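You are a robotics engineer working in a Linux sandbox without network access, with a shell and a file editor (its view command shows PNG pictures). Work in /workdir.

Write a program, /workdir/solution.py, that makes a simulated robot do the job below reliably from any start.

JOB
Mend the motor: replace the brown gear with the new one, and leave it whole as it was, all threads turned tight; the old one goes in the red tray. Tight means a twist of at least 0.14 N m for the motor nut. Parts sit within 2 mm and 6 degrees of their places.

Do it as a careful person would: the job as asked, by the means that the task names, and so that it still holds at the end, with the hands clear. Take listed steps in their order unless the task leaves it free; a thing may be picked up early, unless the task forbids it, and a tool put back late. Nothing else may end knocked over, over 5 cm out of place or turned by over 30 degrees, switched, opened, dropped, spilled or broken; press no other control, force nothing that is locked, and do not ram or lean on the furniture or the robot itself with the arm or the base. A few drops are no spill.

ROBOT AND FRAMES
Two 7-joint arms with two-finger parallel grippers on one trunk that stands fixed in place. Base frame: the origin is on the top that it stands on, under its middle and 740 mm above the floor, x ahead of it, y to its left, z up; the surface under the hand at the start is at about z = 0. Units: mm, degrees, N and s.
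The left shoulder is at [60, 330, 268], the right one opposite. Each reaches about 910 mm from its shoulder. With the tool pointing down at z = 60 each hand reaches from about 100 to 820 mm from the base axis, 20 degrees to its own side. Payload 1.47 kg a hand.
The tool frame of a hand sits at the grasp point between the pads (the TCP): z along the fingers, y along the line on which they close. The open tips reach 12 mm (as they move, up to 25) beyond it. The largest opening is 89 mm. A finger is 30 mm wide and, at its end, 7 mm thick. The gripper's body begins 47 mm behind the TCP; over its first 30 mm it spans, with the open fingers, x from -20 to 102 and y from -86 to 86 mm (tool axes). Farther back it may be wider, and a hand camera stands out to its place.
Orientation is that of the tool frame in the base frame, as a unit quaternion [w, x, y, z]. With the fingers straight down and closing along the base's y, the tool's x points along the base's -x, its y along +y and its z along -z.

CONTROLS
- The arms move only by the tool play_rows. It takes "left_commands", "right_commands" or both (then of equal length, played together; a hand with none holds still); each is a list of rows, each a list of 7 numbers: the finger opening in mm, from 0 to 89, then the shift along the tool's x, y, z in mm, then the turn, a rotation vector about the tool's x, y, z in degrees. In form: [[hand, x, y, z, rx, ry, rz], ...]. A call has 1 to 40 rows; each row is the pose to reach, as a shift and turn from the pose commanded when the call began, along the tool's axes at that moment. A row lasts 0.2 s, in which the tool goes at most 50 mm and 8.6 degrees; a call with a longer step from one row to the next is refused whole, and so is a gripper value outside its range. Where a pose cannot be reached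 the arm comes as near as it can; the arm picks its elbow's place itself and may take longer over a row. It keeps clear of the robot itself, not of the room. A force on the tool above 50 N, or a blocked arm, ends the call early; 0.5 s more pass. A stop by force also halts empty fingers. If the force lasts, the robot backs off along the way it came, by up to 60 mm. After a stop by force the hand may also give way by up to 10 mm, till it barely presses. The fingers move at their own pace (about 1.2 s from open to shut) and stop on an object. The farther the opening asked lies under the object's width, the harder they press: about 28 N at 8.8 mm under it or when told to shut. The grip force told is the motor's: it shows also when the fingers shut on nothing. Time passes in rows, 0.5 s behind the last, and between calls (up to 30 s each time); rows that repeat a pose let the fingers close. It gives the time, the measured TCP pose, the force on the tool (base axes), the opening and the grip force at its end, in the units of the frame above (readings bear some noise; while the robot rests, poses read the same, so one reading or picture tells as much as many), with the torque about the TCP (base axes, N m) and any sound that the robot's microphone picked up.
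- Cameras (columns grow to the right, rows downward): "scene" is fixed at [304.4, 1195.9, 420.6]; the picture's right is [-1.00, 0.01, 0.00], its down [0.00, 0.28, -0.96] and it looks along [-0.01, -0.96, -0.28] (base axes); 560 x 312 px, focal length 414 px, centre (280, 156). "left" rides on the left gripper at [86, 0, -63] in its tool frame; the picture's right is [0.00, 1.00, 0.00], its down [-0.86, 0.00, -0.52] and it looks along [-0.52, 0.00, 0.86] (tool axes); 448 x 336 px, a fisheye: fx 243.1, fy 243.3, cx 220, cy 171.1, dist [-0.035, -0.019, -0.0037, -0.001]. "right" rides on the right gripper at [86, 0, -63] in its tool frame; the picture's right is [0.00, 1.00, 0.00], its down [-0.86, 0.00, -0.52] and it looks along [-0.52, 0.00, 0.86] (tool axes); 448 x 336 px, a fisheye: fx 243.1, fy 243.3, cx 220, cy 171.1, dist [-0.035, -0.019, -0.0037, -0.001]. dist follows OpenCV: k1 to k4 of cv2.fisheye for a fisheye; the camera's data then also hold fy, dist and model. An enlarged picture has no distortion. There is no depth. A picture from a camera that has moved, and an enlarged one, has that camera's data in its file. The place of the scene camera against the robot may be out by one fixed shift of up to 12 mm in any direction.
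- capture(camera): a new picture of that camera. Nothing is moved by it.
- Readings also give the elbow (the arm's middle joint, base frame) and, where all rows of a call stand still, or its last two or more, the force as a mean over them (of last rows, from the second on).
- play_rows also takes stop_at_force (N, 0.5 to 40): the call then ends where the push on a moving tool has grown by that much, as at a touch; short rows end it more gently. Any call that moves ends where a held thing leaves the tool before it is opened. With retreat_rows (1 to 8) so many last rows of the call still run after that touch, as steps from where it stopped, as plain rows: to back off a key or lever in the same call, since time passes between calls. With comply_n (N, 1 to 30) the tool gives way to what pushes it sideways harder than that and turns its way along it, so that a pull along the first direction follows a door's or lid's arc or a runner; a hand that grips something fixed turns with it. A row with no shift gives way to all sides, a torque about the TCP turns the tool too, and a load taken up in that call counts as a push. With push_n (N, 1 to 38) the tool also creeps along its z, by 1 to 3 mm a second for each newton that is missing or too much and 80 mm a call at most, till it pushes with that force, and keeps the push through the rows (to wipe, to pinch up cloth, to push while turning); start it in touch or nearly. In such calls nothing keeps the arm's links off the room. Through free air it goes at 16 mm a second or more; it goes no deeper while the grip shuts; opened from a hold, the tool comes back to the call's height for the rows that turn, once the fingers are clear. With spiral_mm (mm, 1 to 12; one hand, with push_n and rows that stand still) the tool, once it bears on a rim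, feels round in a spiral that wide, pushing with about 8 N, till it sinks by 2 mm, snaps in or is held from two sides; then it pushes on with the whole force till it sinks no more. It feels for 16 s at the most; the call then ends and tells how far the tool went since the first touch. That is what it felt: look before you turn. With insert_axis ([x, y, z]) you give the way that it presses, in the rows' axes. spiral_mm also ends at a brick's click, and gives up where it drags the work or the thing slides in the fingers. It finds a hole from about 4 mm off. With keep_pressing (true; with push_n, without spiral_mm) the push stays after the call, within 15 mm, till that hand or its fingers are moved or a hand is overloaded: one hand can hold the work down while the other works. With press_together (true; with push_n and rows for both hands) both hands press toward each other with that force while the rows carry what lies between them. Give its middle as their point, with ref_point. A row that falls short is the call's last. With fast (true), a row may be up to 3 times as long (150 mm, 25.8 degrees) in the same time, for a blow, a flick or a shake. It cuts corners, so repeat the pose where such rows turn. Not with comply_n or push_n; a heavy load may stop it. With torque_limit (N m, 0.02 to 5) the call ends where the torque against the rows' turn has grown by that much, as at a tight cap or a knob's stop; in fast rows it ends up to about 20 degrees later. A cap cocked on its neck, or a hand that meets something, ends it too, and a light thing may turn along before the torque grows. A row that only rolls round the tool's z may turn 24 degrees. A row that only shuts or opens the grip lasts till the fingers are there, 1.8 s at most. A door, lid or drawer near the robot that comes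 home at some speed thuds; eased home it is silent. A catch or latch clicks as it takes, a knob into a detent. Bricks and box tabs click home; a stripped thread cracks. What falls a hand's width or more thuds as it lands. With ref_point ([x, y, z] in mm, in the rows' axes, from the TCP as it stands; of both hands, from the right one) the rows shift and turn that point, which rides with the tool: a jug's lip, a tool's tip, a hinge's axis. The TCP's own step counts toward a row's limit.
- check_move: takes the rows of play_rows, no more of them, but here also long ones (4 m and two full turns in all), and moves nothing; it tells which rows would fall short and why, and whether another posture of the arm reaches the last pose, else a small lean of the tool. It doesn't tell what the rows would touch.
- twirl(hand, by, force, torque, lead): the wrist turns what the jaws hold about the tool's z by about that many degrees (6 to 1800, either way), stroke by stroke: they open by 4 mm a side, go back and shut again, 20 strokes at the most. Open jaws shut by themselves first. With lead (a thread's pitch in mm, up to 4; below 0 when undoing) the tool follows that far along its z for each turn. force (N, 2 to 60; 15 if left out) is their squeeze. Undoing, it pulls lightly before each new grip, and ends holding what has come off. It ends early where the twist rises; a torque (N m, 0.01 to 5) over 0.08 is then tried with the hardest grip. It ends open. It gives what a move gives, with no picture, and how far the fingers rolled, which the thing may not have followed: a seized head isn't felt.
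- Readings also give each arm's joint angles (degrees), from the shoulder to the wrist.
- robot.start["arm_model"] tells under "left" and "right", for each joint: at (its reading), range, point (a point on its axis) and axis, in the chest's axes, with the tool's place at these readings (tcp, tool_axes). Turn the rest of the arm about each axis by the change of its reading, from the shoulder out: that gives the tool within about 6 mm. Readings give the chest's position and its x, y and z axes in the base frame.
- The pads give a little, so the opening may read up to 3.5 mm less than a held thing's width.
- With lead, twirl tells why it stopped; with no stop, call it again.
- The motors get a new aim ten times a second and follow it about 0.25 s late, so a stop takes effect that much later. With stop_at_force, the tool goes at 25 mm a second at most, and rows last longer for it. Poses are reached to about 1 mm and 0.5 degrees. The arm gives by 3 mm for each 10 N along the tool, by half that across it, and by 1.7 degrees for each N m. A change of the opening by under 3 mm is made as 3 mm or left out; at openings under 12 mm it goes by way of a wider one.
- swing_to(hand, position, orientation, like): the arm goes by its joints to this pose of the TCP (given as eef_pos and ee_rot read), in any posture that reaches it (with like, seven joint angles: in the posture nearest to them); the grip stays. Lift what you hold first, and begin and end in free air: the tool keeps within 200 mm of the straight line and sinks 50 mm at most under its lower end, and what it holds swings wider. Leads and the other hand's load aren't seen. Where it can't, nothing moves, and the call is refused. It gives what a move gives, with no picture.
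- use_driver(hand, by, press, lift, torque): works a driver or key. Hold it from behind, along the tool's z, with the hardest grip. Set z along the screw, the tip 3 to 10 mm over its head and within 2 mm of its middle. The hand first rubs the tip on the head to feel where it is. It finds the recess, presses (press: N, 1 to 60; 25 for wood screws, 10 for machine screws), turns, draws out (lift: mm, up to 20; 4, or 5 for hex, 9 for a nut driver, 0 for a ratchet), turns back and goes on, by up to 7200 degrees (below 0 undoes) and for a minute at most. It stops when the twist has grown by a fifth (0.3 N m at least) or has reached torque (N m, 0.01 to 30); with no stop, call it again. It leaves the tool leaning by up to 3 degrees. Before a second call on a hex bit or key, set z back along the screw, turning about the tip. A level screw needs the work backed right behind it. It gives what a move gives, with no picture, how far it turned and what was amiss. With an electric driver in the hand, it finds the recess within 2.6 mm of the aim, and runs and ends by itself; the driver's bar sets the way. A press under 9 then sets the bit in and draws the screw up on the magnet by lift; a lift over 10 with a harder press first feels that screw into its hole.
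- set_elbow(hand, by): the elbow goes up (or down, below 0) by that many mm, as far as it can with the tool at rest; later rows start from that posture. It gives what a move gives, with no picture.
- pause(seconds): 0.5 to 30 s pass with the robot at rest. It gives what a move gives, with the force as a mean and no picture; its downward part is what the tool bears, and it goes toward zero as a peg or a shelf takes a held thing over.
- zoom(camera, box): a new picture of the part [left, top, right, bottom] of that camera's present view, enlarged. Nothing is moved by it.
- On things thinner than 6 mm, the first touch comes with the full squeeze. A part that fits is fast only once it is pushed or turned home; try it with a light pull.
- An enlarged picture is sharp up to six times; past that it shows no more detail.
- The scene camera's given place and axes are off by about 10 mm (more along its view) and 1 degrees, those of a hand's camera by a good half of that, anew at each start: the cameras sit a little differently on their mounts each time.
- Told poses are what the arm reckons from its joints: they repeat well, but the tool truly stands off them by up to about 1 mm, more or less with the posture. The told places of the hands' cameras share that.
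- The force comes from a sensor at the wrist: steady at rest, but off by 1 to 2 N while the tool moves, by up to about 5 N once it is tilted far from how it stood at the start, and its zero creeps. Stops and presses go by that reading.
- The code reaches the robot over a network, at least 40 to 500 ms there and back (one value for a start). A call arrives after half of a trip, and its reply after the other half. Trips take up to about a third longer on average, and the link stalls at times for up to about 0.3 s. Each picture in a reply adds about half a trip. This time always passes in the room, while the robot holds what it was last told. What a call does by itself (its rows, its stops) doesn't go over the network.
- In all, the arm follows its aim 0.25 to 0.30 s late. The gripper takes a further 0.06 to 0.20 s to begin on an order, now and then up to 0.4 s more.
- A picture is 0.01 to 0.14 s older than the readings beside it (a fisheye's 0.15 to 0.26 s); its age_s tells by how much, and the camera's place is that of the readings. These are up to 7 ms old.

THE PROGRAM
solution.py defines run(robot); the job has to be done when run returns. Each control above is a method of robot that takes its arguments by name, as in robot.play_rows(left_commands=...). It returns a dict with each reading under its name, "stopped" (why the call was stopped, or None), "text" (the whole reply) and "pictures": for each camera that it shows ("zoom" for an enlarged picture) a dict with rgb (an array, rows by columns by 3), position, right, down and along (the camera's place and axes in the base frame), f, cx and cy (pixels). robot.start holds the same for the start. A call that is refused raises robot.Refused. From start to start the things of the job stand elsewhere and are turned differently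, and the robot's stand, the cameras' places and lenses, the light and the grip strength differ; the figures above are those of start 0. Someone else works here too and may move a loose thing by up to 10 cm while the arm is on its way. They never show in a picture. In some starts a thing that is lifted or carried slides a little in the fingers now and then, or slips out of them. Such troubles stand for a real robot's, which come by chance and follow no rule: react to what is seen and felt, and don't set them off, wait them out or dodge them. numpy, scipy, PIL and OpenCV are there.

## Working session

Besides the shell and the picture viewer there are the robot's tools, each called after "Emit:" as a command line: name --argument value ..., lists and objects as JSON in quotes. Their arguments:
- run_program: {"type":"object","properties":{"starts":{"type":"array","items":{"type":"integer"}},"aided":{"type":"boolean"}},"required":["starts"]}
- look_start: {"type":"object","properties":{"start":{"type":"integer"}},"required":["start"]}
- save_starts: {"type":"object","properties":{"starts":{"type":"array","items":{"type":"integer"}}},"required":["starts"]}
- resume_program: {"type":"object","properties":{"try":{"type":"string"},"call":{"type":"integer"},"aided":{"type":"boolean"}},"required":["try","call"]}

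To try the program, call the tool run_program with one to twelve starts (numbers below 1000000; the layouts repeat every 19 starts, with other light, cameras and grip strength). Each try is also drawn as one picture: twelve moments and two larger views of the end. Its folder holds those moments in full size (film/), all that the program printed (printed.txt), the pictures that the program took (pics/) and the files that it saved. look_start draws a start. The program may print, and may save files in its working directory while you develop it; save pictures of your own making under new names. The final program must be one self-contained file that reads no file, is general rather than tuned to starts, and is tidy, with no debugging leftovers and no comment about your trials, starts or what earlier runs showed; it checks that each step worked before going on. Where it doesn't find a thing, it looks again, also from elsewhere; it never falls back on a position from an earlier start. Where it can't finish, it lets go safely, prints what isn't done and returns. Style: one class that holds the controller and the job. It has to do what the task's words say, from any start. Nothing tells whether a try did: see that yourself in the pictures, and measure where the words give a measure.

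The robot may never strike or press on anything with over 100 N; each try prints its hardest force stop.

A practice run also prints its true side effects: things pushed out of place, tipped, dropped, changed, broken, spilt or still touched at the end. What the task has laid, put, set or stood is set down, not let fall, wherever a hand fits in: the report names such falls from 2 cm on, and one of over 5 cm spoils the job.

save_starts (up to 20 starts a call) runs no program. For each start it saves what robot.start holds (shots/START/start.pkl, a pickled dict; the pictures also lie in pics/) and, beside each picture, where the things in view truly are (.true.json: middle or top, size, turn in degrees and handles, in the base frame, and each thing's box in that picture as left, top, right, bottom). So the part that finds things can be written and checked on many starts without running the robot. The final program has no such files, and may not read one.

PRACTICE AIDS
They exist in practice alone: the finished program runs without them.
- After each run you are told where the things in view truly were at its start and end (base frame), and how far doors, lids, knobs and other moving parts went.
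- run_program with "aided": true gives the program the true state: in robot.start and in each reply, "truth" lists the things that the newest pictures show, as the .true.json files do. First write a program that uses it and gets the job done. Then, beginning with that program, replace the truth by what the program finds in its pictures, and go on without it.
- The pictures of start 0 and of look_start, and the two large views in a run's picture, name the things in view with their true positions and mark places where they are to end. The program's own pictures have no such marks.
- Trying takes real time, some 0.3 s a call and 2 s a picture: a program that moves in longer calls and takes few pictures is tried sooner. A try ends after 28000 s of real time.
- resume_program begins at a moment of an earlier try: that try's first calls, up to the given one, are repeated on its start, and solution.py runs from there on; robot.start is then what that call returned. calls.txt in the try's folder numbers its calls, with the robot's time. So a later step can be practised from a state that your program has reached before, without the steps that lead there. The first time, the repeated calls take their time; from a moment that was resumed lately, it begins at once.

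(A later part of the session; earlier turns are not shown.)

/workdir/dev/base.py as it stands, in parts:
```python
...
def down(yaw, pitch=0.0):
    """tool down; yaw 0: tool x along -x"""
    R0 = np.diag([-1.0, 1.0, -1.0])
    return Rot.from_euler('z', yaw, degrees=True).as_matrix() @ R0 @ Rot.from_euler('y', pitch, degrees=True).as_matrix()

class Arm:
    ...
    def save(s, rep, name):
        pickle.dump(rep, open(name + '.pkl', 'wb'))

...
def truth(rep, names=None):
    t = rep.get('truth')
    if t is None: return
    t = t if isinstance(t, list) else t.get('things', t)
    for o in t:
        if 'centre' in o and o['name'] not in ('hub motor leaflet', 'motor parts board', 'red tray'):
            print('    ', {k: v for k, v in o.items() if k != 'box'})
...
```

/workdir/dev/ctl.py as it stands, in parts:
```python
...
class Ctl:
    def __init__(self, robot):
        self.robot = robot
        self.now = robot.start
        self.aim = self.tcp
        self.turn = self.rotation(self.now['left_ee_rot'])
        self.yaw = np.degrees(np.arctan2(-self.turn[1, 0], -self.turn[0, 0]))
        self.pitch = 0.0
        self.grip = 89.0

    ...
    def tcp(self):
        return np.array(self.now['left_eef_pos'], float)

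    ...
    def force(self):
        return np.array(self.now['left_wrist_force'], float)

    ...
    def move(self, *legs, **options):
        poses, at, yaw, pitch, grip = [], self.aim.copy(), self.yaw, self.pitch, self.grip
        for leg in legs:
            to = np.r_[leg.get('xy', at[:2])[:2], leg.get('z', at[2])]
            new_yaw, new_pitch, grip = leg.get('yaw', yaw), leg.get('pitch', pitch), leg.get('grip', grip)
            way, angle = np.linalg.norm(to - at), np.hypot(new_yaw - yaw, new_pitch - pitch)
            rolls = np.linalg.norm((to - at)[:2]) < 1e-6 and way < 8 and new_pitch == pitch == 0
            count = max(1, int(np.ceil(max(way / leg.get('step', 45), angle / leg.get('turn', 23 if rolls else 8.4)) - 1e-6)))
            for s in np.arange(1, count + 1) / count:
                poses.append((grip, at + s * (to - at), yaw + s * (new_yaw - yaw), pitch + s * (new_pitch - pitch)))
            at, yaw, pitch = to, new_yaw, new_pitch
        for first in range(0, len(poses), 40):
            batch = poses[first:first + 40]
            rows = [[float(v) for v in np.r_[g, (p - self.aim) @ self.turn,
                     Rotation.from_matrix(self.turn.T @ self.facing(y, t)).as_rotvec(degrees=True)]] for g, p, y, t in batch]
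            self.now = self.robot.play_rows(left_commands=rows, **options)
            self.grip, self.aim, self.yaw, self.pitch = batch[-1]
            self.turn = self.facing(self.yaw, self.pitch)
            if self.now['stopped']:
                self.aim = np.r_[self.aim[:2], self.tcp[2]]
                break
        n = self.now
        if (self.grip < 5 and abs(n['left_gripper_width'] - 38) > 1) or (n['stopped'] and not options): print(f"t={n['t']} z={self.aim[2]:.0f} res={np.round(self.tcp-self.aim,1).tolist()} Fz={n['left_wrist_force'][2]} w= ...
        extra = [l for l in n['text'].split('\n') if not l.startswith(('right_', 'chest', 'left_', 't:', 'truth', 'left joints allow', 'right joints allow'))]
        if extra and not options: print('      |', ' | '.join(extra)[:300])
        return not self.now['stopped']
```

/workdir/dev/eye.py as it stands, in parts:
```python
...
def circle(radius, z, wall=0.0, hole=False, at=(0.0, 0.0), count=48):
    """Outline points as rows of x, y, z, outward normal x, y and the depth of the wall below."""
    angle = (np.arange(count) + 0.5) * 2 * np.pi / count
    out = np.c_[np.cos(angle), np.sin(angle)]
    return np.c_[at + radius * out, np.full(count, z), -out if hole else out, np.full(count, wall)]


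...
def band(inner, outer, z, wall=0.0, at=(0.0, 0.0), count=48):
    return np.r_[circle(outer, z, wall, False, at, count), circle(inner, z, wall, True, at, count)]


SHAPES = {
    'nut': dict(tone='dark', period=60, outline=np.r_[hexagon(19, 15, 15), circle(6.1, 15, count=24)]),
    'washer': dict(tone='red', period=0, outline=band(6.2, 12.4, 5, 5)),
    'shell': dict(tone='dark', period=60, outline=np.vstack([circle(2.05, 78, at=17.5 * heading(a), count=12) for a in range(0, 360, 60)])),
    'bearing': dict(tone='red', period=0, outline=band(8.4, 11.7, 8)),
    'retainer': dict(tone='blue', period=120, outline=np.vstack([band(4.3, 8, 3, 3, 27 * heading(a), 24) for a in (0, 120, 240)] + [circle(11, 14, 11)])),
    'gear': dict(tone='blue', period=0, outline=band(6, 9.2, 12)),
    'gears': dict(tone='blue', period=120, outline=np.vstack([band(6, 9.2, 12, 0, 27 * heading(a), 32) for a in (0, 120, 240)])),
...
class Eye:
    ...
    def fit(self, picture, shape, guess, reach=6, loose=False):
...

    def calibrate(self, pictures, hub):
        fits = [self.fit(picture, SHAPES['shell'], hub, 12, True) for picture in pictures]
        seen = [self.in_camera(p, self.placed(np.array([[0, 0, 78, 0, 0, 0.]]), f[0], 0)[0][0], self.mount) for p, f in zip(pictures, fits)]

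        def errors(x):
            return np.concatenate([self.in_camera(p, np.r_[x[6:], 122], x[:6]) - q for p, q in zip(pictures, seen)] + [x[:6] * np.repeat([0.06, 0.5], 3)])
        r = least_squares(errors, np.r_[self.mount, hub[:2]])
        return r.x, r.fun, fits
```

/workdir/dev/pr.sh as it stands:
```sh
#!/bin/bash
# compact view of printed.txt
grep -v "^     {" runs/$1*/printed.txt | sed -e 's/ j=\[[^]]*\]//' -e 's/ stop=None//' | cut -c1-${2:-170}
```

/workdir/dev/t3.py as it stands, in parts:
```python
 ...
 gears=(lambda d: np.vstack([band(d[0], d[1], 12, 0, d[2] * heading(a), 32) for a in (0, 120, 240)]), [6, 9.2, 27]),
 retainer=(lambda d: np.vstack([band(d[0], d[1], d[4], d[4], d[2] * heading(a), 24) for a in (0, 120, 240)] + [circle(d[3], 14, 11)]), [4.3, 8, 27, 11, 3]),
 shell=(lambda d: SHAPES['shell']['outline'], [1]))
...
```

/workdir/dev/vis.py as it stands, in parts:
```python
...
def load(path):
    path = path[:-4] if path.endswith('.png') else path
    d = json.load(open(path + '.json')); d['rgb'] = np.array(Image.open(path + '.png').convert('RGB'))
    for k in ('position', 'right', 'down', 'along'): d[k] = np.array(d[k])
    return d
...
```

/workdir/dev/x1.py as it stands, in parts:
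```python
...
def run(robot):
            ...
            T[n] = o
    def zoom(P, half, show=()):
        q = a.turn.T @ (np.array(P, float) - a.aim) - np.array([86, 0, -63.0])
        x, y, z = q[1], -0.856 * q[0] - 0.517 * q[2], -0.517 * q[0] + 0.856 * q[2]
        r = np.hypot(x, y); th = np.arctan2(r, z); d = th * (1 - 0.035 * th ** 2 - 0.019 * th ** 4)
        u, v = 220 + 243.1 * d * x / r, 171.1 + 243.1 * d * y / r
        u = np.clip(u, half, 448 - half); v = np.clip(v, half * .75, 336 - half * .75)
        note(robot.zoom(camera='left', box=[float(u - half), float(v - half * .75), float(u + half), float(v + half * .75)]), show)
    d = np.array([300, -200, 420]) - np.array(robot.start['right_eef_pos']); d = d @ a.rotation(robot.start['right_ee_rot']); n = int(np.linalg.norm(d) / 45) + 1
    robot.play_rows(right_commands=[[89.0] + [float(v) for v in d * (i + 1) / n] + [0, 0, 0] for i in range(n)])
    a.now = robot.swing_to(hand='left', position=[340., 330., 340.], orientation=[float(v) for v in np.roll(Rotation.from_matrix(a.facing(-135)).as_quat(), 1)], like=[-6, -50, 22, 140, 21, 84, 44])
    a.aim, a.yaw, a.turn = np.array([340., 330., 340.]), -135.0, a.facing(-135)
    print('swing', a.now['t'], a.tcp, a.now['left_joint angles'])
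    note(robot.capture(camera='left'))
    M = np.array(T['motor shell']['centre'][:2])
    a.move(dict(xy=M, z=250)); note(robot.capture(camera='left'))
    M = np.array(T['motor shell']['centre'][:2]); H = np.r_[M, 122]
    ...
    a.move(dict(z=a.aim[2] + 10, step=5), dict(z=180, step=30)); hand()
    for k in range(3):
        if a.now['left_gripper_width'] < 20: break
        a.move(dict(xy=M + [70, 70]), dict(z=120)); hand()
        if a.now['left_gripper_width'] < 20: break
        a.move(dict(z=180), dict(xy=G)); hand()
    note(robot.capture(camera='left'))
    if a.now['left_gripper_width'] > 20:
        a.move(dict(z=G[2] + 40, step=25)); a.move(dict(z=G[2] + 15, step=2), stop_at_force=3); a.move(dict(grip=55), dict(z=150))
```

View /tmp/m.png

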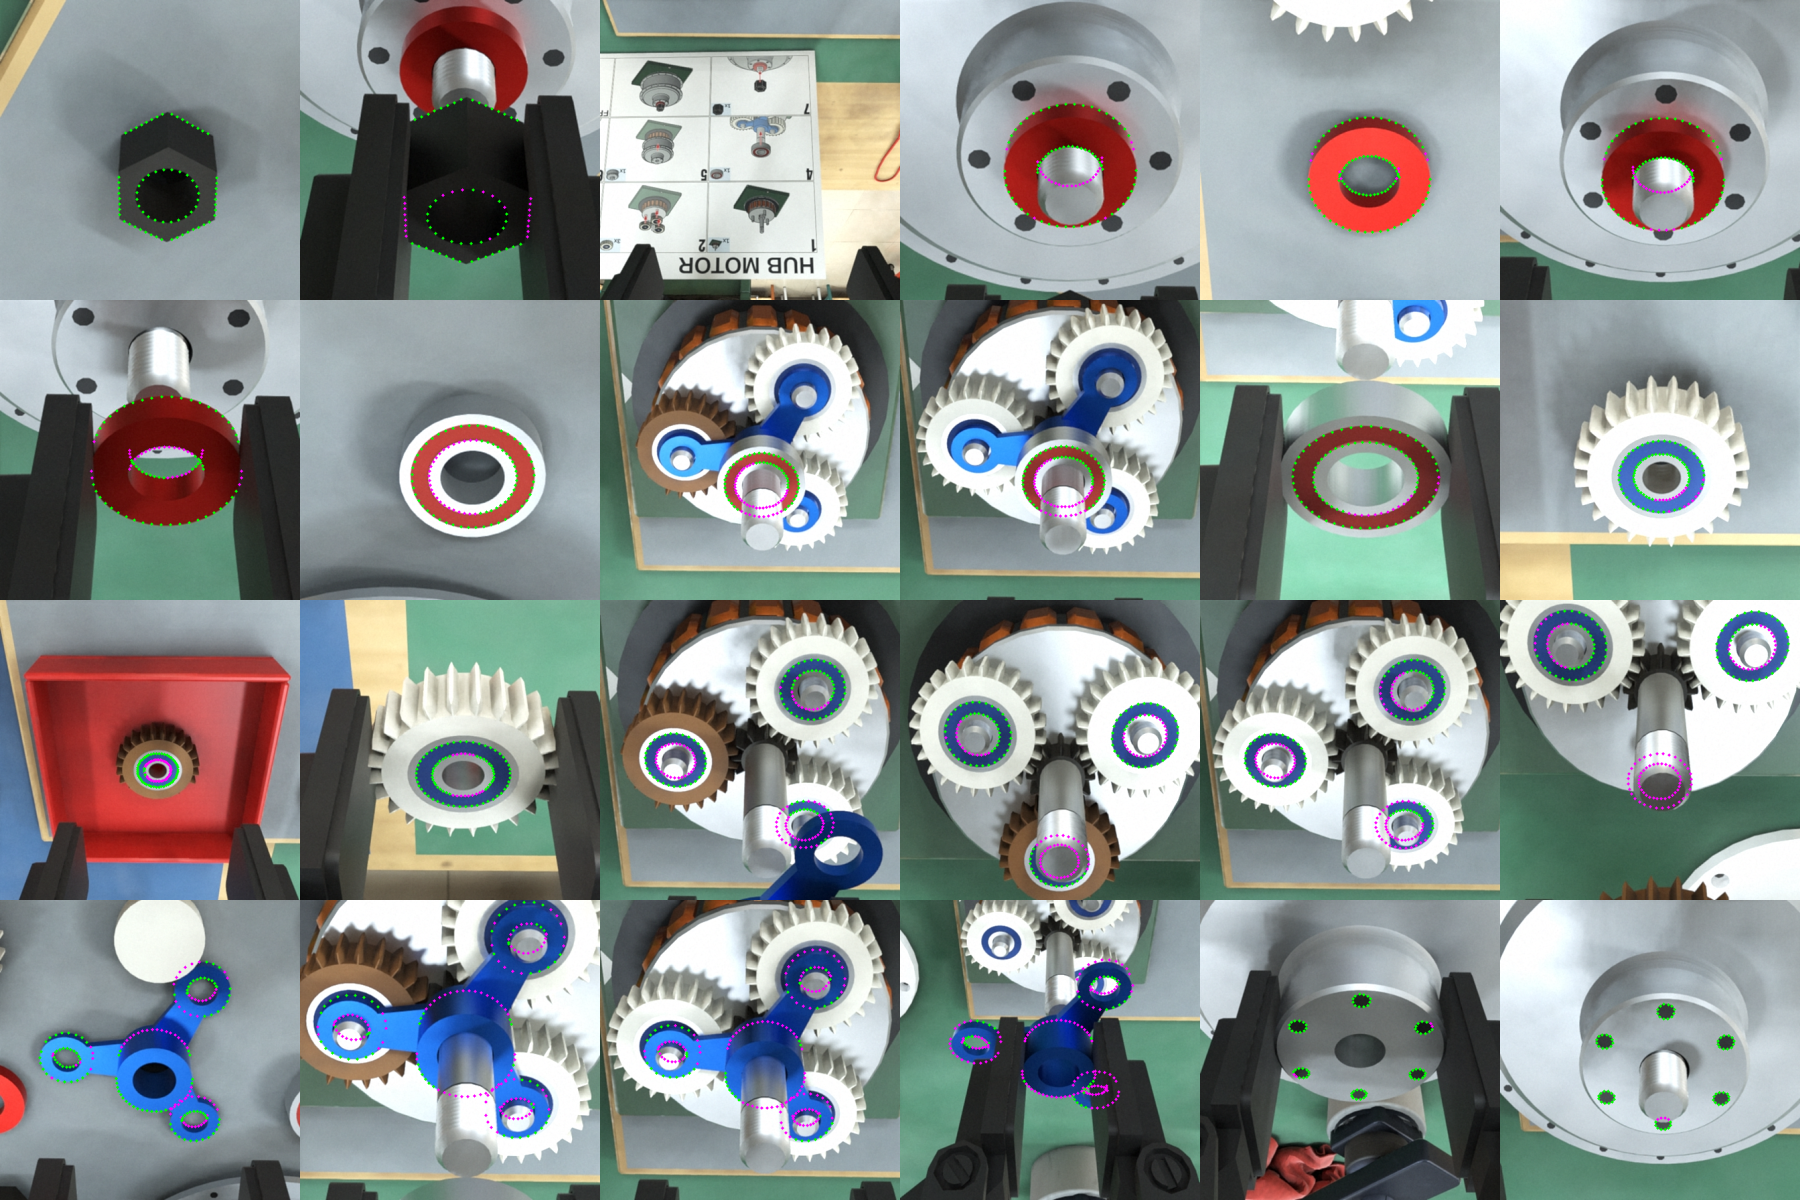

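```bash
cd /workdir; python3 - <<'E'
s=open('dev/eye.py').read()
s=s.replace("band(6.2, 12.4, 5, 5)","band(6.27, 12.45, 5, 5)").replace("band(8.4, 11.7, 8)","band(8.6, 11.75, 8)").replace("band(6, 9.2,","band(6.22, 9.24,").replace("circle(6.1, 15","circle(6.25, 15")
open('dev/eye.py','w').write(s)
E
cat > dev/t4.py <<'E'
import sys, glob, re, time, pickle, json; sys.path.insert(0, 'dev')
from eye import *; from vis import load
np.set_printoptions(precision=2, suppress=True, linewidth=200)
M = pickle.load(open('dev/mounts.pkl', 'rb'))
def tool(p):
    x = -0.8556 * p['down'] - 0.5176 * p['along']; z = -0.5176 * p['down'] + 0.8556 * p['along']
    return p['position'] - 86 * x + 63 * z, np.c_[x, np.cross(z, x), z]
for d in M:
    if d[5:8] not in ('017', '018'): continue
    e = Eye(); e.mount = M[d][:6]
    pics = [load(f) for f in sorted(glob.glob(d + '/pics/*_zoom.png'))][5:]
    t, R = tool(pics[0]); a, sa = e.fit(pics[0], SHAPES['gear'], np.r_[t[:2], 20, 0, 0, 0], 6, True)
    out = []
    for p in pics[1:]:
        t, R = tool(p); q, s = e.fit(p, SHAPES['gear'], np.r_[t[:2], t[2] - 26.5, 0, 0, 0], 8, True)
        out.append(np.r_[(q[:3] - t) @ R, q[4:], s, q[2]])
    out = np.array(out)
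    print(d[5:].ljust(13), 'hover z', a[2].round(2), 'gripped z', out[0, -1].round(2), 'ref', out[0, :6], 'sd', out[:, :5].std(0), 'last-ref', out[-1, :3] - out[0, :3])
E
python3 dev/t4.py; dev/pr.sh 012 1 >/dev/null; grep -o "p=\[[^]]*\].*j=\[[^]]*\]" runs/012_start0/printed.txt | sed -e 's/q=.*j=/j=/' | tail -32 | awk 'NR%3==0'
```

```text
017_start4    hover z 20.55 gripped z 20.53 ref [ 0.14 -0.   25.29 -0.01 -0.09  1.  ] sd [0.13 0.01 0.13 0.11 0.05] last-ref [-0.23 -0.03  0.25]
017_start5    hover z 19.88 gripped z 20.02 ref [-0.1   0.08 25.65  0.19  0.01  1.  ] sd [0.05 0.01 0.04 0.02 0.03] last-ref [-0.13  0.01  0.09]
017_start6    hover z 17.99 gripped z 19.17 ref [-1.6  -0.14 26.72  0.39 -1.18  0.82] sd [0.15 0.01 0.18 0.16 0.05] last-ref [-0.18  0.01  0.17]
017_start7    hover z 20.39 gripped z 20.31 ref [ 0.08  0.16 25.62  0.28 -0.12  1.  ] sd [0.02 0.02 0.02 0.02 0.03] last-ref [-0.04 -0.02  0.  ]
017_start8    hover z 19.83 gripped z 19.66 ref [-1.27  0.05 24.99  0.16  0.19  1.  ] sd [0.03 0.01 0.02 0.05 0.04] last-ref [ 0.08 -0.01 -0.06]
017_start9    hover z 20.05 gripped z 20.07 ref [-0.31  0.03 25.5  -0.06 -0.13  1.  ] sd [0.02 0.01 0.02 0.02 0.03] last-ref [-0.01  0.01  0.02]
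018_start10   hover z 20.09 gripped z 20.25 ref [-0.23 -0.17 24.81  0.05 -0.03  1.  ] sd [0.03 0.01 0.03 0.08 0.1 ] last-ref [ 0.07  0.01 -0.06]
018_start100  hover z 20.67 gripped z 20.28 ref [-0.02  0.03 25.54  0.03 -0.16  1.  ] sd [0.03 0.   0.02 0.02 0.02] last-ref [ 0.   -0.01  0.01]
018_start101  hover z 19.47 gripped z 19.41 ref [ 0.45  0.2  26.45  0.09 -0.07  1.  ] sd [0.03 0.01 0.02 0.04 0.02] last-ref [ 0.08 -0.   -0.09]
018_start102  hover z 19.54 gripped z 20.29 ref [ 0.51 -0.24 25.46 -0.08 -0.51  1.  ] sd [0.03 0.01 0.01 0.03 0.05] last-ref [ 0.02  0.   -0.01]
018_start103  hover z 20.1 gripped z 20.63 ref [-1.14 -0.57 25.3   0.69 -0.68  1.  ] sd [0.02 0.01 0.02 0.01 0.04] last-ref [ 0.03  0.01 -0.01]
018_start11   hover z 20.0 gripped z 20.02 ref [ 0.25  0.14 25.17  0.07  0.07  1.  ] sd [0.04 0.01 0.03 0.04 0.02] last-ref [ 0.12 -0.01 -0.1 ]
018_start12   hover z 20.89 gripped z 21.49 ref [-0.82 -0.19 24.5  -0.09 -0.3   1.  ] sd [0.22 0.01 1.87 0.09 0.04] last-ref [-0.47 -0.01 -4.32]
018_start13   hover z 18.77 gripped z 19.51 ref [-1.19  0.18 25.85  0.54 -0.27  1.  ] sd [0.02 0.01 0.02 0.04 0.02] last-ref [ 0.01 -0.   -0.01]
018_start15   hover z 20.09 gripped z 20.31 ref [-0.27 -0.28 25.86  0.03 -0.08  1.  ] sd [0.14 0.03 0.12 0.03 0.04] last-ref [-0.02 -0.    0.01]
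018_start16   hover z 20.58 gripped z 20.76 ref [-0.57 -0.11 24.91  0.08 -0.22  1.  ] sd [0.07 0.02 0.06 0.03 0.03] last-ref [ 0.11 -0.02 -0.1 ]
018_start17   hover z 20.57 gripped z 20.73 ref [-0.42 -0.23 24.89 -0.07 -0.23  1.  ] sd [0.02 0.01 0.02 0.02 0.04] last-ref [ 0.03  0.01 -0.02]
018_start18   hover z 19.72 gripped z 19.84 ref [ 0.1  -0.15 26.1   0.15 -0.15  1.  ] sd [0.04 0.01 0.04 0.03 0.04] last-ref [ 0.09  0.02 -0.08]
p=[429.2, 425.6, 189.7] j=[-29.2, -14.8, 14.1, 138.5, 4.0, 55.8, 27.2]
p=[429.4, 426.9, 40.8] j=[-29.0, 5.3, 14.0, 147.2, -3.3, 27.7, 32.9]
p=[207.3, 279.9, 189.1] j=[9.5, -75.4, 7.4, 170.8, 7.1, 84.5, -34.5]
p=[207.5, 280.0, 101.0] j=[56.5, -93.0, -51.5, 181.0, -51.3, 92.3, 12.2]
p=[207.4, 279.7, 124.4] j=[60.4, -93.7, -45.5, 177.9, -45.5, 95.1, 13.7]
p=[504.2, 548.5, 179.2] j=[86.8, -78.5, -74.1, 109.7, -73.5, 100.7, -25.4]
p=[504.8, 548.0, 42.0] j=[84.9, -87.3, -88.5, 116.1, -86.8, 90.1, -24.1]
p=[415.5, 497.0, 109.6] j=[70.7, -85.1, -76.7, 135.5, -76.9, 95.6, -17.7]
p=[415.4, 497.1, 46.8] j=[69.9, -87.5, -86.4, 137.6, -85.6, 90.6, -17.5]
p=[415.3, 497.0, 180.2] j=[72.3, -80.6, -67.4, 130.5, -67.8, 100.4, -18.3]
```

```bash
cd /workdir; dev/pr.sh 015 200 | grep rest | sed -e 's/q=\[[^]]*\]//' | head -14; cat > dev/main.py <<'E'
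"""Mend the hub motor: strip it down to its gears, change the brown one and build it up again.

The left arm does the work, fingers down. Units are mm, degrees and N, in the robot's base frame.
A part's pose is [x, y, z, yaw, lean about x, lean about y] of the middle of its underside.
"""
import cv2
import numpy as np
from scipy.optimize import least_squares
from scipy.spatial.transform import Rotation


def heading(degrees):
    return np.array([np.cos(np.radians(degrees)), np.sin(np.radians(degrees))])


def bearing_of(vector):
    return np.degrees(np.arctan2(vector[1], vector[0]))


def nearest(angle, period, wanted):
    """The angle, give or take whole periods, that lies closest to the wanted one."""
    return wanted + (angle - wanted + period / 2) % period - period / 2


def circle(radius, z, wall=0.0, at=(0.0, 0.0), count=48, arc=(0, 360), hole=False):
    """Outline points: rows of x, y, z, the outward normal's x, y and the depth of the wall below."""
    out = heading(arc[0] + (np.arange(count) + 0.5) / count * (arc[1] - arc[0])).T
    return np.c_[at + radius * out, np.full(count, z), -out if hole else out, np.full(count, wall)]


def band(inner, outer, z, wall=0.0, at=(0.0, 0.0), count=48):
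    return np.r_[circle(outer, z, wall, at, count), circle(inner, z, wall, at, count, hole=True)]


def flat(normal, distance, span, z, wall, count=8):
    return np.array([[*(distance * heading(normal) + s * heading(normal + 90)), z, *heading(normal), wall]
                     for s in np.linspace(*span, count)])


BOARD_Z = 12.0
AXLE_TOP = 137.0
PIN_CIRCLE = 27.0
PITCH = 1.25
SHOULDER = np.array([60.0, 330.0])
THIRDS, SIXTHS = range(0, 360, 120), range(0, 360, 60)

# Looks: the colour (tone) inside the outline, the turn after which it repeats (period), and the
# share of it that has to be seen. Sizes: radius, height, the width between the fingers, the height
# of the fingertips over the underside (bite), and that of the underside in the motor (seat).
PARTS = {
    'nut': dict(
        tone='dark', period=60, share=0.4, radius=11, height=15, width=19, bite=1.8, seat=127, on='shell',
        outline=np.vstack([flat(a, 9.5, (-4.4, 4.4), 15, 15) for a in SIXTHS] + [circle(6.25, 15, count=24)])),
    'washer': dict(
        tone='red', period=0, share=0.45, radius=12.5, height=5, width=25, bite=0.7, seat=122, on='shell',
        outline=band(6.27, 12.45, 5, 5)),
    'shell': dict(
        tone='dark', period=60, share=0.5, radius=60, height=78, width=44, bite=62, seat=44, on='bearing',
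        outline=np.vstack([circle(2.05, 78, 0, 17.5 * heading(a), 12) for a in SIXTHS])),
    'bearing': dict(
        tone='red', period=0, share=0.45, radius=14, height=8, width=28, bite=0.7, seat=101, on='retainer',
        outline=band(8.6, 11.75, 8)),
    'retainer': dict(
        tone='blue', period=120, share=0.25, radius=35, height=14, width=22, bite=4.5, seat=87, on='gears', mesh=93.5,
        outline=np.vstack([rows for a in THIRDS for rows in (
            circle(7.96, 3, 3, PIN_CIRCLE * heading(a), 20, (a - 135, a + 135)),
            circle(4.3, 3, 3, PIN_CIRCLE * heading(a), 16, hole=True),
            circle(10.95, 14, 14, count=8, arc=(a + 32, a + 88)),
            flat(a + 90, 4, (-19, -12), 3, 3, 6), flat(a - 90, 4, (12, 19), 3, 3, 6))])),
    'gear': dict(
        tone='blue', period=0, share=0.6, radius=19, height=12, width=38, bite=2, seat=75, on='gears', mesh=86.5,
        outline=band(6.22, 9.24, 12)),
    'gears': dict(
        tone='blue', period=120, share=0.4, radius=46, height=12, seat=75,
        outline=np.vstack([band(6.22, 9.24, 12, 0, PIN_CIRCLE * heading(a), 32) for a in THIRDS])),
}

# Poses from which the hand's camera overlooks the bench: x, y, z, yaw, pitch.
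LOOKOUTS = [(340, 390, 400, -45, 20), (440, 440, 380, -90, 15), (330, 220, 400, -135, 15), (300, 520, 380, -45, 20)]


class MotorRepair:
    def __init__(self, robot):
        self.robot = robot
        self.now = robot.start
        self.aim, self.yaw, self.pitch, self.grip = self.tcp, 0.0, 0.0, 89.0
        camera = robot.start['pictures']['left']
        self.lens = dict(camera, position=(camera['position'] - self.tcp) @ self.axes,
                         **{key: camera[key] @ self.axes for key in ('right', 'down', 'along')})
        self.mount = np.zeros(6)    # how the camera sits off its told place: shift and turn
        self.home = None            # the tool's yaw with the camera facing from the motor to the tray
        self.motor = None           # the axle's x, y
        self.tray = None            # the tray's x, y, yaw
        self.built_yaw = {}         # how parts were turned in the motor
        self.spots = {}             # where parts are to be parked
        self.lying = {}             # where loose parts were last known to be
        self.held = None            # the part in the fingers,
        self.offset = None          # its place along the tool's axes
        self.twist = 0.0            # and its yaw against the tool's

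    # ------------------------------------------------------------------ moving

    @property
    def tcp(self):
        return np.array(self.now['left_eef_pos'], float)

    @property
    def axes(self):
        return Rotation.from_quat(np.roll(self.now['left_ee_rot'], -1)).as_matrix()

    @property
    def force(self):
        return np.array(self.now['left_wrist_force'], float)

    @property
    def ahead(self):
        """The level direction from the fingers to the camera's side."""
        return heading(self.yaw + 180)

    @property
    def hang(self):
        """From the TCP to the underside of the held part."""
        return self.facing(self.yaw).apply(self.offset)

    @staticmethod
    def facing(yaw, pitch=0.0):
        return Rotation.from_euler('ZY', [yaw, 180 + pitch], degrees=True)

    @staticmethod
    def reach_of_tips(opening):
        return np.interp(opening, [0, 19, 30, 38, 45, 55, 70, 89], [24.7, 25.3, 25, 24.5, 23.8, 22.3, 18.9, 12.5])

    @staticmethod
    def handy(yaw, period, xy, bias=0.0):
        """Of the yaws that grip alike, the one nearest to the middle of the wrist's free range there."""
        return nearest(yaw, period, bearing_of(xy[:2] - SHOULDER) - 150 + bias)

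    def move(self, *legs, **guards):
        """Play legs, each a dict of the xy, z, yaw, pitch and grip to reach, with the step and turn of a row.

        An empty leg is a row of standing still. Tells whether the arm got there without a stop.
        """
        poses, at, yaw, pitch, grip = [], self.aim, self.yaw, self.pitch, self.grip
        for leg in legs:
            to = np.r_[leg.get('xy', at)[:2], leg.get('z', at[2])]
            roll, nod, grip = leg.get('yaw', yaw) - yaw, leg.get('pitch', pitch) - pitch, leg.get('grip', grip)
            way = np.linalg.norm(to - at)
            turn = leg.get('turn', 23.5 if way < 6 and nod == pitch == 0 else 8.4)
            count = int(np.ceil(max(way / leg.get('step', 40), np.hypot(roll, nod) / turn, 0.5) - 1e-6))
            poses += [(grip, at + s * (to - at), yaw + s * roll, pitch + s * nod) for s in np.arange(1, count + 1) / count]
            _, at, yaw, pitch = poses[-1]
        for first in range(0, len(poses), 40):
            batch, back = poses[first:first + 40], self.facing(self.yaw, self.pitch).inv()
            rows = [np.r_[g, back.apply(p - self.aim), (back * self.facing(y, n)).as_rotvec(degrees=True)].tolist()
                    for g, p, y, n in batch]
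            before = self.yaw
            self.now = self.robot.play_rows(left_commands=rows, **guards)
            self.grip, self.aim, self.yaw, self.pitch = batch[-1]
            if self.now['stopped'] and 'stop_at_force' in guards and np.linalg.norm((self.aim - self.tcp)[:2]) < 2.5:
                self.aim = np.r_[self.aim[:2], self.tcp[2]]
                return False
            if self.now['stopped'] or 'push_n' in guards or np.linalg.norm(self.aim - self.tcp) > 12:
                self.aim = self.tcp
                self.yaw = nearest(bearing_of(-self.axes[:, 1] @ [[0, 1], [-1, 0], [0, 0]]), 360, (before + self.yaw) / 2)
                return False
        return True

    def swing(self, x, y, z, yaw, pitch=0.0):
        """Go by the joints, into the posture with the elbow up."""
        azimuth = bearing_of([x, y] - SHOULDER)
        like = [-azimuth - 15, -45, 15, 140, 10, 85, 175 + yaw - azimuth]
        self.now = self.robot.swing_to(
            hand='left', position=[float(x), float(y), float(z)], like=[float(a) for a in like],
            orientation=np.roll(self.facing(yaw, pitch).as_quat(), 1).tolist())
        self.aim, self.yaw, self.pitch = np.array([x, y, z], float), yaw, pitch
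        if np.linalg.norm(self.aim - self.tcp) > 5:
            raise RuntimeError('the arm did not reach its pose')

    def travel(self, xy, z, yaw=None, **more):
        """Go to a pose above everything on the way, and come to rest there."""
        yaw = self.yaw if yaw is None else yaw
        level = AXLE_TOP + 12 + (-self.hang[2] if self.held else 25)
        if np.linalg.norm(xy[:2] - self.aim[:2]) < 45:
            level = min(level, self.aim[2])
        level = max(level, z)
        legs = [dict(z=level, step=30), {}] if self.aim[2] < level - 1 else []
        if abs(yaw - self.yaw) > 35 and self.pitch == 0:
            legs.append(dict(yaw=yaw))
        legs.append(dict(xy=xy, z=level, yaw=yaw, pitch=0.0, **more))
        if level > z:
            legs += [{}, dict(z=z, step=30)]
        if not self.move(*legs, {}, {}) and not self.dropped():
            raise RuntimeError('the arm was stopped on its way')

    def clear_right_hand(self):
        axes = Rotation.from_quat(np.roll(self.now['right_ee_rot'], -1)).as_matrix()
        way = (np.array([300.0, -220.0, 430.0]) - self.now['right_eef_pos']) @ axes
        count = int(np.linalg.norm(way) / 45) + 1
        self.now = self.robot.play_rows(right_commands=[[89.0, *(way * (i + 1) / count).tolist(), 0, 0, 0] for i in range(count)])

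    # ------------------------------------------------------------------ seeing

    def in_camera(self, picture, points, mount):
        axes = np.c_[picture['right'], picture['down'], picture['along']]
        return ((points - picture['position']) @ axes - mount[:3]) @ Rotation.from_rotvec(mount[3:], degrees=True).as_matrix()

    def project(self, picture, points):
        q = self.in_camera(picture, points, self.mount)
        if picture.get('model') == 'fisheye':
            off = np.hypot(q[..., 0], q[..., 1]) + 1e-9
            angle = np.arctan2(off, q[..., 2])
            scale = np.where(angle < 1.3, angle * np.polyval(np.r_[picture['dist'][::-1], 1], angle ** 2), 9) / off
        else:
            scale = 1 / np.maximum(q[..., 2], 1e-3)
        return q[..., :2] * scale[..., None] * [picture['f'], picture.get('fy', picture['f'])] + [picture['cx'], picture['cy']]

    def sample(self, picture, image, points):
        """The image's values at a 2-d array of points in space; NaN outside of the picture."""
        pixels = np.clip(self.project(picture, points) - 0.5, -9, 9999).astype(np.float32)
        return cv2.remap(image, pixels[..., 0], pixels[..., 1], cv2.INTER_LINEAR, borderValue=(np.nan,) * 3)

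    @staticmethod
    def plane(middle, z, half, step, yaw=0.0):
        """A square grid of points on a level plane; its columns run toward yaw."""
        ticks = np.arange(-half, half + step / 2, step)
        xy = middle[:2] + ticks[None, :, None] * heading(yaw) + ticks[:, None, None] * heading(yaw + 90)
        return np.dstack([xy, np.full(xy.shape[:2], z)])

    @staticmethod
    def tone(picture, name):
        """How red, blue, brown or dark each pixel is, whatever the brightness of the light."""
        r, g, b = cv2.split(cv2.GaussianBlur(picture['rgb'].astype(np.float32), (0, 0), 0.8))
        if name == 'dark':
            return -0.3 * np.log(np.maximum(np.maximum(r, g), b) + 8)
        return {'red': r - np.maximum(g, b), 'blue': b - (r + 2 * g) / 3, 'brown': r - b}[name] / (r + g + b + 30)

    def wide(self):
        return self.robot.capture(camera='left')['pictures']['left']

    def close_up(self, point, radius):
        """An enlarged picture that holds a ball of that radius round the point."""
        camera = dict(self.lens, position=self.tcp + self.axes @ self.lens['position'],
                      **{key: self.axes @ self.lens[key] for key in ('right', 'down', 'along')})
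        size = np.array(self.lens['rgb'].shape[1::-1], float)
        span = camera['f'] * radius / np.linalg.norm(point - camera['position'])
        half = size / 2 * np.clip(2 * span / size[1], 1 / 6, 0.6)
        middle = np.clip(self.project(camera, point), half + 0.01, size - half - 0.01)
        return self.robot.zoom(camera='left', box=np.r_[middle - half, middle + half].tolist())['pictures']['zoom']

    @staticmethod
    def silhouette(part, pose, eye):
        """The part's outline as seen from the eye: walls that face it end at their lower edge."""
        outline = part['outline']
        turn = (Rotation.from_rotvec([*pose[4:], 0], degrees=True) * Rotation.from_euler('z', pose[3], degrees=True)).as_matrix()
        points, normals = outline[:, :3] @ turn.T + pose[:3], outline[:, 3:5] @ turn[:, :2].T
        facing = np.sum(normals * (eye - points), axis=1) > 0
        return points - np.outer(facing * outline[:, 5], turn[:, 2]), normals

    def rough_fit(self, picture, image, part, guess, reach):
        """Try all level shifts within reach, and all yaws."""
        grid = self.plane(np.zeros(2), 0.0, reach, 0.7).reshape(-1, 1, 3)
        best = -np.inf, guess
        for yaw in guess[3] + np.arange(-part['period'] / 2, part['period'] / 2 + 0.1, 3.0):
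            pose = np.r_[guess[:3], yaw, guess[4:]]
            points, normals = self.silhouette(part, pose, picture['position'])
            step = (self.sample(picture, image, points - 0.9 * normals + grid)
                    - self.sample(picture, image, points + 0.9 * normals + grid))
            score = np.clip(np.nan_to_num(step), -0.05, 0.15).mean(axis=1)
            if score.max() > best[0]:
                best = score.max(), pose + np.r_[grid[score.argmax(), 0], 0, 0, 0]
        return best[1]

    def edges(self, picture, image, part, pose, span):
        """The edge pixel near each outline point, and the direction across it in mm a pixel (zero if none)."""
        points, normals = self.silhouette(part, pose, picture['position'])
        steps = np.arange(-span - 0.3, span + 0.31, 0.05)
        profile = self.sample(picture, image, points[:, None] + steps[:, None] * normals[:, None])
        windows = np.lib.stride_tricks.sliding_window_view(np.nan_to_num(-np.diff(profile)), 12, axis=1)
        first = windows.sum(axis=2).argmax(axis=1)
        slopes = windows[np.arange(len(points)), first]
        weights = np.maximum(slopes, 0) ** 2 + 1e-12
        points = points + normals * (steps[first] + 0.05 * weights @ (np.arange(12) + 0.5) / weights.sum(axis=1))[:, None]
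        pixels = self.project(picture, points)
        across = (self.project(picture, points + np.cross([0, 0, 0.1], normals)) - pixels)[:, ::-1] * [1, -1]
        per_mm = 10 * np.sum(across * (self.project(picture, points + 0.1 * normals) - pixels), axis=1)
        return pixels, across * ((slopes.sum(axis=1) > 0.07) / (per_mm + 1e-12))[:, None]

    def fit(self, picture, name, guess, reach, loose):
        """The pose at which the outline lies on the picture's edges, or None. A loose fit finds height and lean too."""
        part = PARTS[name]
        image = self.tone(picture, part['tone'])
        pose = self.rough_fit(picture, image, part, guess, reach)
        free = np.diag([1, 1, loose, part['period'] > 0, loose, loose]).astype(float)

        def misfit(change):
            points, _ = self.silhouette(part, pose + free @ change, picture['position'])
            return np.r_[np.sum((self.project(picture, points) - pixels) * across, axis=1), 0.01 * change]

        for span in (1.4, 0.8, 0.4):
            pixels, across = self.edges(picture, image, part, pose, span)
            result = least_squares(misfit, np.zeros(6), loss='cauchy', f_scale=span / 4)
            pose = pose + free @ result.x
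        share = np.mean((np.abs(result.fun[:-6]) < 0.2) & across.any(axis=1))
        self.note(f'fit {name} loose={int(loose)} share={share:.2f}', pose, pose - guess)
        return pose if share >= part['share'] else None

    def locate(self, name, guess, reach=6.0, loose=False):
        part = PARTS[name]
        size = np.linalg.norm(part['outline'][:, :2], axis=1).max()
        picture = self.close_up(guess[:3] + [0, 0, part['outline'][:, 2].mean()], size + reach + 2)
        return self.fit(picture, name, guess, reach, loose)

    def blobs(self, picture, tone, z, radius, around, half):
        """Where a patch of that tone and radius stands out on the plane at z, the clearest first."""
        grid = self.plane(around, z, half, 1.5)
        image = self.sample(picture, self.tone(picture, tone), grid)
        image = np.where(np.isnan(image), np.nanmedian(image), image).astype(np.float32)
        inner = cv2.GaussianBlur(image, (0, 0), radius / 2.5)
        turns = [np.round(heading(a) * (radius + 9) / 1.5).astype(int) for a in range(0, 360, 30)]
        smooth = cv2.GaussianBlur(image, (0, 0), 2)
        score = inner - np.sort([np.roll(smooth, tuple(t), (0, 1)) for t in turns], axis=0)[-4]
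        peaks = np.argwhere((score == cv2.dilate(score, np.ones((15, 15)))) & (score > 0.025))
        return [grid[i, j, :2] for i, j in sorted(peaks, key=lambda p: -score[tuple(p)])]

    def spot_tray(self, picture, around, half):
        """The x, y and yaw of the red square, or None."""
        grid = self.plane(around, BOARD_Z + 18, half, 2.0)
        red = (np.nan_to_num(self.sample(picture, self.tone(picture, 'red'), grid)) > 0.2).astype(np.uint8)
        for contour in cv2.findContours(red, cv2.RETR_EXTERNAL, cv2.CHAIN_APPROX_NONE)[0]:
            middle, sides, yaw = cv2.minAreaRect(contour)
            if 44 < min(sides) and max(sides) < 62 and cv2.contourArea(contour) > 0.85 * sides[0] * sides[1]:
                return np.r_[grid[0, 0, :2] + 2 * np.array(middle), yaw]
        return None

    def spot_motor(self, picture):
        """The shell's pose, found by the red washer and confirmed by the dots on the hub; or None."""
        for xy in self.blobs(picture, 'red', PARTS['washer']['seat'] + 3, 12, self.aim, 420)[:5]:
            pose = self.locate('shell', np.r_[xy, PARTS['shell']['seat'], 0, 0, 0], 12, loose=True)
            if pose is not None and abs(pose[2] - PARTS['shell']['seat']) < 25:
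                return pose
        return None

    def bare_board(self, picture):
        """A grid that runs from the motor toward the tray, and where on it the board is bare."""
        grid = self.plane((self.motor + self.tray[:2]) / 2, BOARD_Z, 300, 2.0, self.home + 180)
        colour = np.log(np.nan_to_num(self.sample(picture, cv2.GaussianBlur(picture['rgb'].astype(np.float32), (0, 0), 0.8), grid)) + 10)
        light = colour.mean(axis=2)
        tint = colour - light[..., None]
        middle = len(grid) // 2
        grey = np.median(tint[middle - 10:middle + 30, middle - 35:middle + 35], axis=(0, 1))
        usual = cv2.medianBlur((light * 45).astype(np.uint8), 31) / 45
        bare = (np.abs(tint - grey).max(axis=2) < 0.1) & (light - usual < 0.17) & (light - usual > -0.45)
        labels = cv2.connectedComponents(cv2.morphologyEx(bare.astype(np.uint8), cv2.MORPH_OPEN, np.ones((5, 5))), connectivity=4)[1]
        board = np.bincount(labels[middle - 10:middle + 30, middle - 35:middle + 35].ravel(), minlength=2)[1:].argmax() + 1
        return grid[..., :2], labels == board

    def plan_spots(self, picture):
        """Parking places on the bare board, close to the motor, with room for the fingers; or None."""
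        xy, bare = self.bare_board(picture)
        bare &= np.linalg.norm(xy - self.motor, axis=2) > 90
        along = (xy - self.motor) @ heading(self.home + 180)
        cost, spots = along + 0.05 * np.linalg.norm(xy - SHOULDER, axis=2), {}
        for name in ('shell', 'retainer', 'bearing', 'washer', 'nut'):
            radius = PARTS[name]['radius']
            if radius > 30:
                room = cv2.getStructuringElement(cv2.MORPH_ELLIPSE, (radius + 4, radius + 4))
            else:
                room = np.ones((int(radius) + 18, 19), np.uint8)
            fits = cv2.erode(bare.astype(np.uint8), room, borderValue=0) > 0
            if spots:
                fits &= (xy - spots['shell']) @ heading(self.home + 180) > 82
            if not fits.any():
                return None
            spots[name] = xy[fits][cost[fits].argmin()]
            bare &= np.linalg.norm(xy - spots[name], axis=2) > radius + 3
        return spots

    def survey(self):
        """Find the motor, the tray and room to park the parts."""
        for lookout in LOOKOUTS:
            self.swing(*lookout)
            self.move({})
            picture = self.wide()
            tray, shell = self.spot_tray(picture, self.aim, 500), self.spot_motor(picture)
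            self.tray = self.tray if tray is None else tray
            self.motor = self.motor if shell is None else shell[:2]
            if self.tray is not None and self.motor is not None:
                self.home = self.handy(bearing_of(self.tray[:2] - self.motor), 180, self.motor)
                self.spots = self.plan_spots(picture)
                if self.spots:
                    found = self.blobs(picture, 'blue', BOARD_Z + 20, 9, self.tray, 300)
                    self.lying['gear'] = np.r_[found[0] if found else self.tray[:2], BOARD_Z + 8, 0, 0, 0]
                    return
        raise RuntimeError('the motor, the tray or room to park the parts was not found')

    def calibrate(self):
        """Learn how the camera sits on the hand from views of the hub at several heights and yaws."""
        shell, sightings = PARTS['shell'], []
        for back, z, turn in ((0, 250, 0), (55, 195, 0), (0, 178, 0), (0, 178, -140)):
            self.travel(self.motor - back * heading(self.home + 180), z, self.home + turn)
            guess = np.r_[self.motor, shell['seat'], self.home, 0, 0]
            picture = self.close_up(guess[:3] + [0, 0, shell['height']], 36)
            pose = self.fit(picture, 'shell', guess, 14, loose=True)
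            if pose is None:
                return False
            top = pose[:3] + Rotation.from_rotvec([*pose[4:], 0], degrees=True).apply([0, 0, shell['height']])
            sightings.append((picture, self.in_camera(picture, top, self.mount)))
            self.motor = top[:2] if len(sightings) == 1 else self.motor

        def misfit(x):
            top = np.r_[x[6:], shell['seat'] + shell['height']]
            return np.concatenate([self.in_camera(p, top, x[:6]) - seen for p, seen in sightings] + [x[:6] * np.repeat([0.06, 0.5], 3)])

        result = least_squares(misfit, np.r_[self.mount, self.motor])
        self.note('calibration', result.x, result.fun[:-6])
        if np.abs(result.fun[:-6]).max() > 1.0:
            return False
        self.mount, self.motor = result.x[:6], result.x[6:]
        return True

    def view_motor(self, name, yaw=None, loose=False):
        """Look at a part in its seat in the motor, from one place and if need be from others."""
        yaw, part = self.home if yaw is None else yaw, PARTS[name]
        back, z = (72, 238) if self.held == 'shell' else (PIN_CIRCLE, 182)
        for higher, reach in ((0, 5), (40, 14)):
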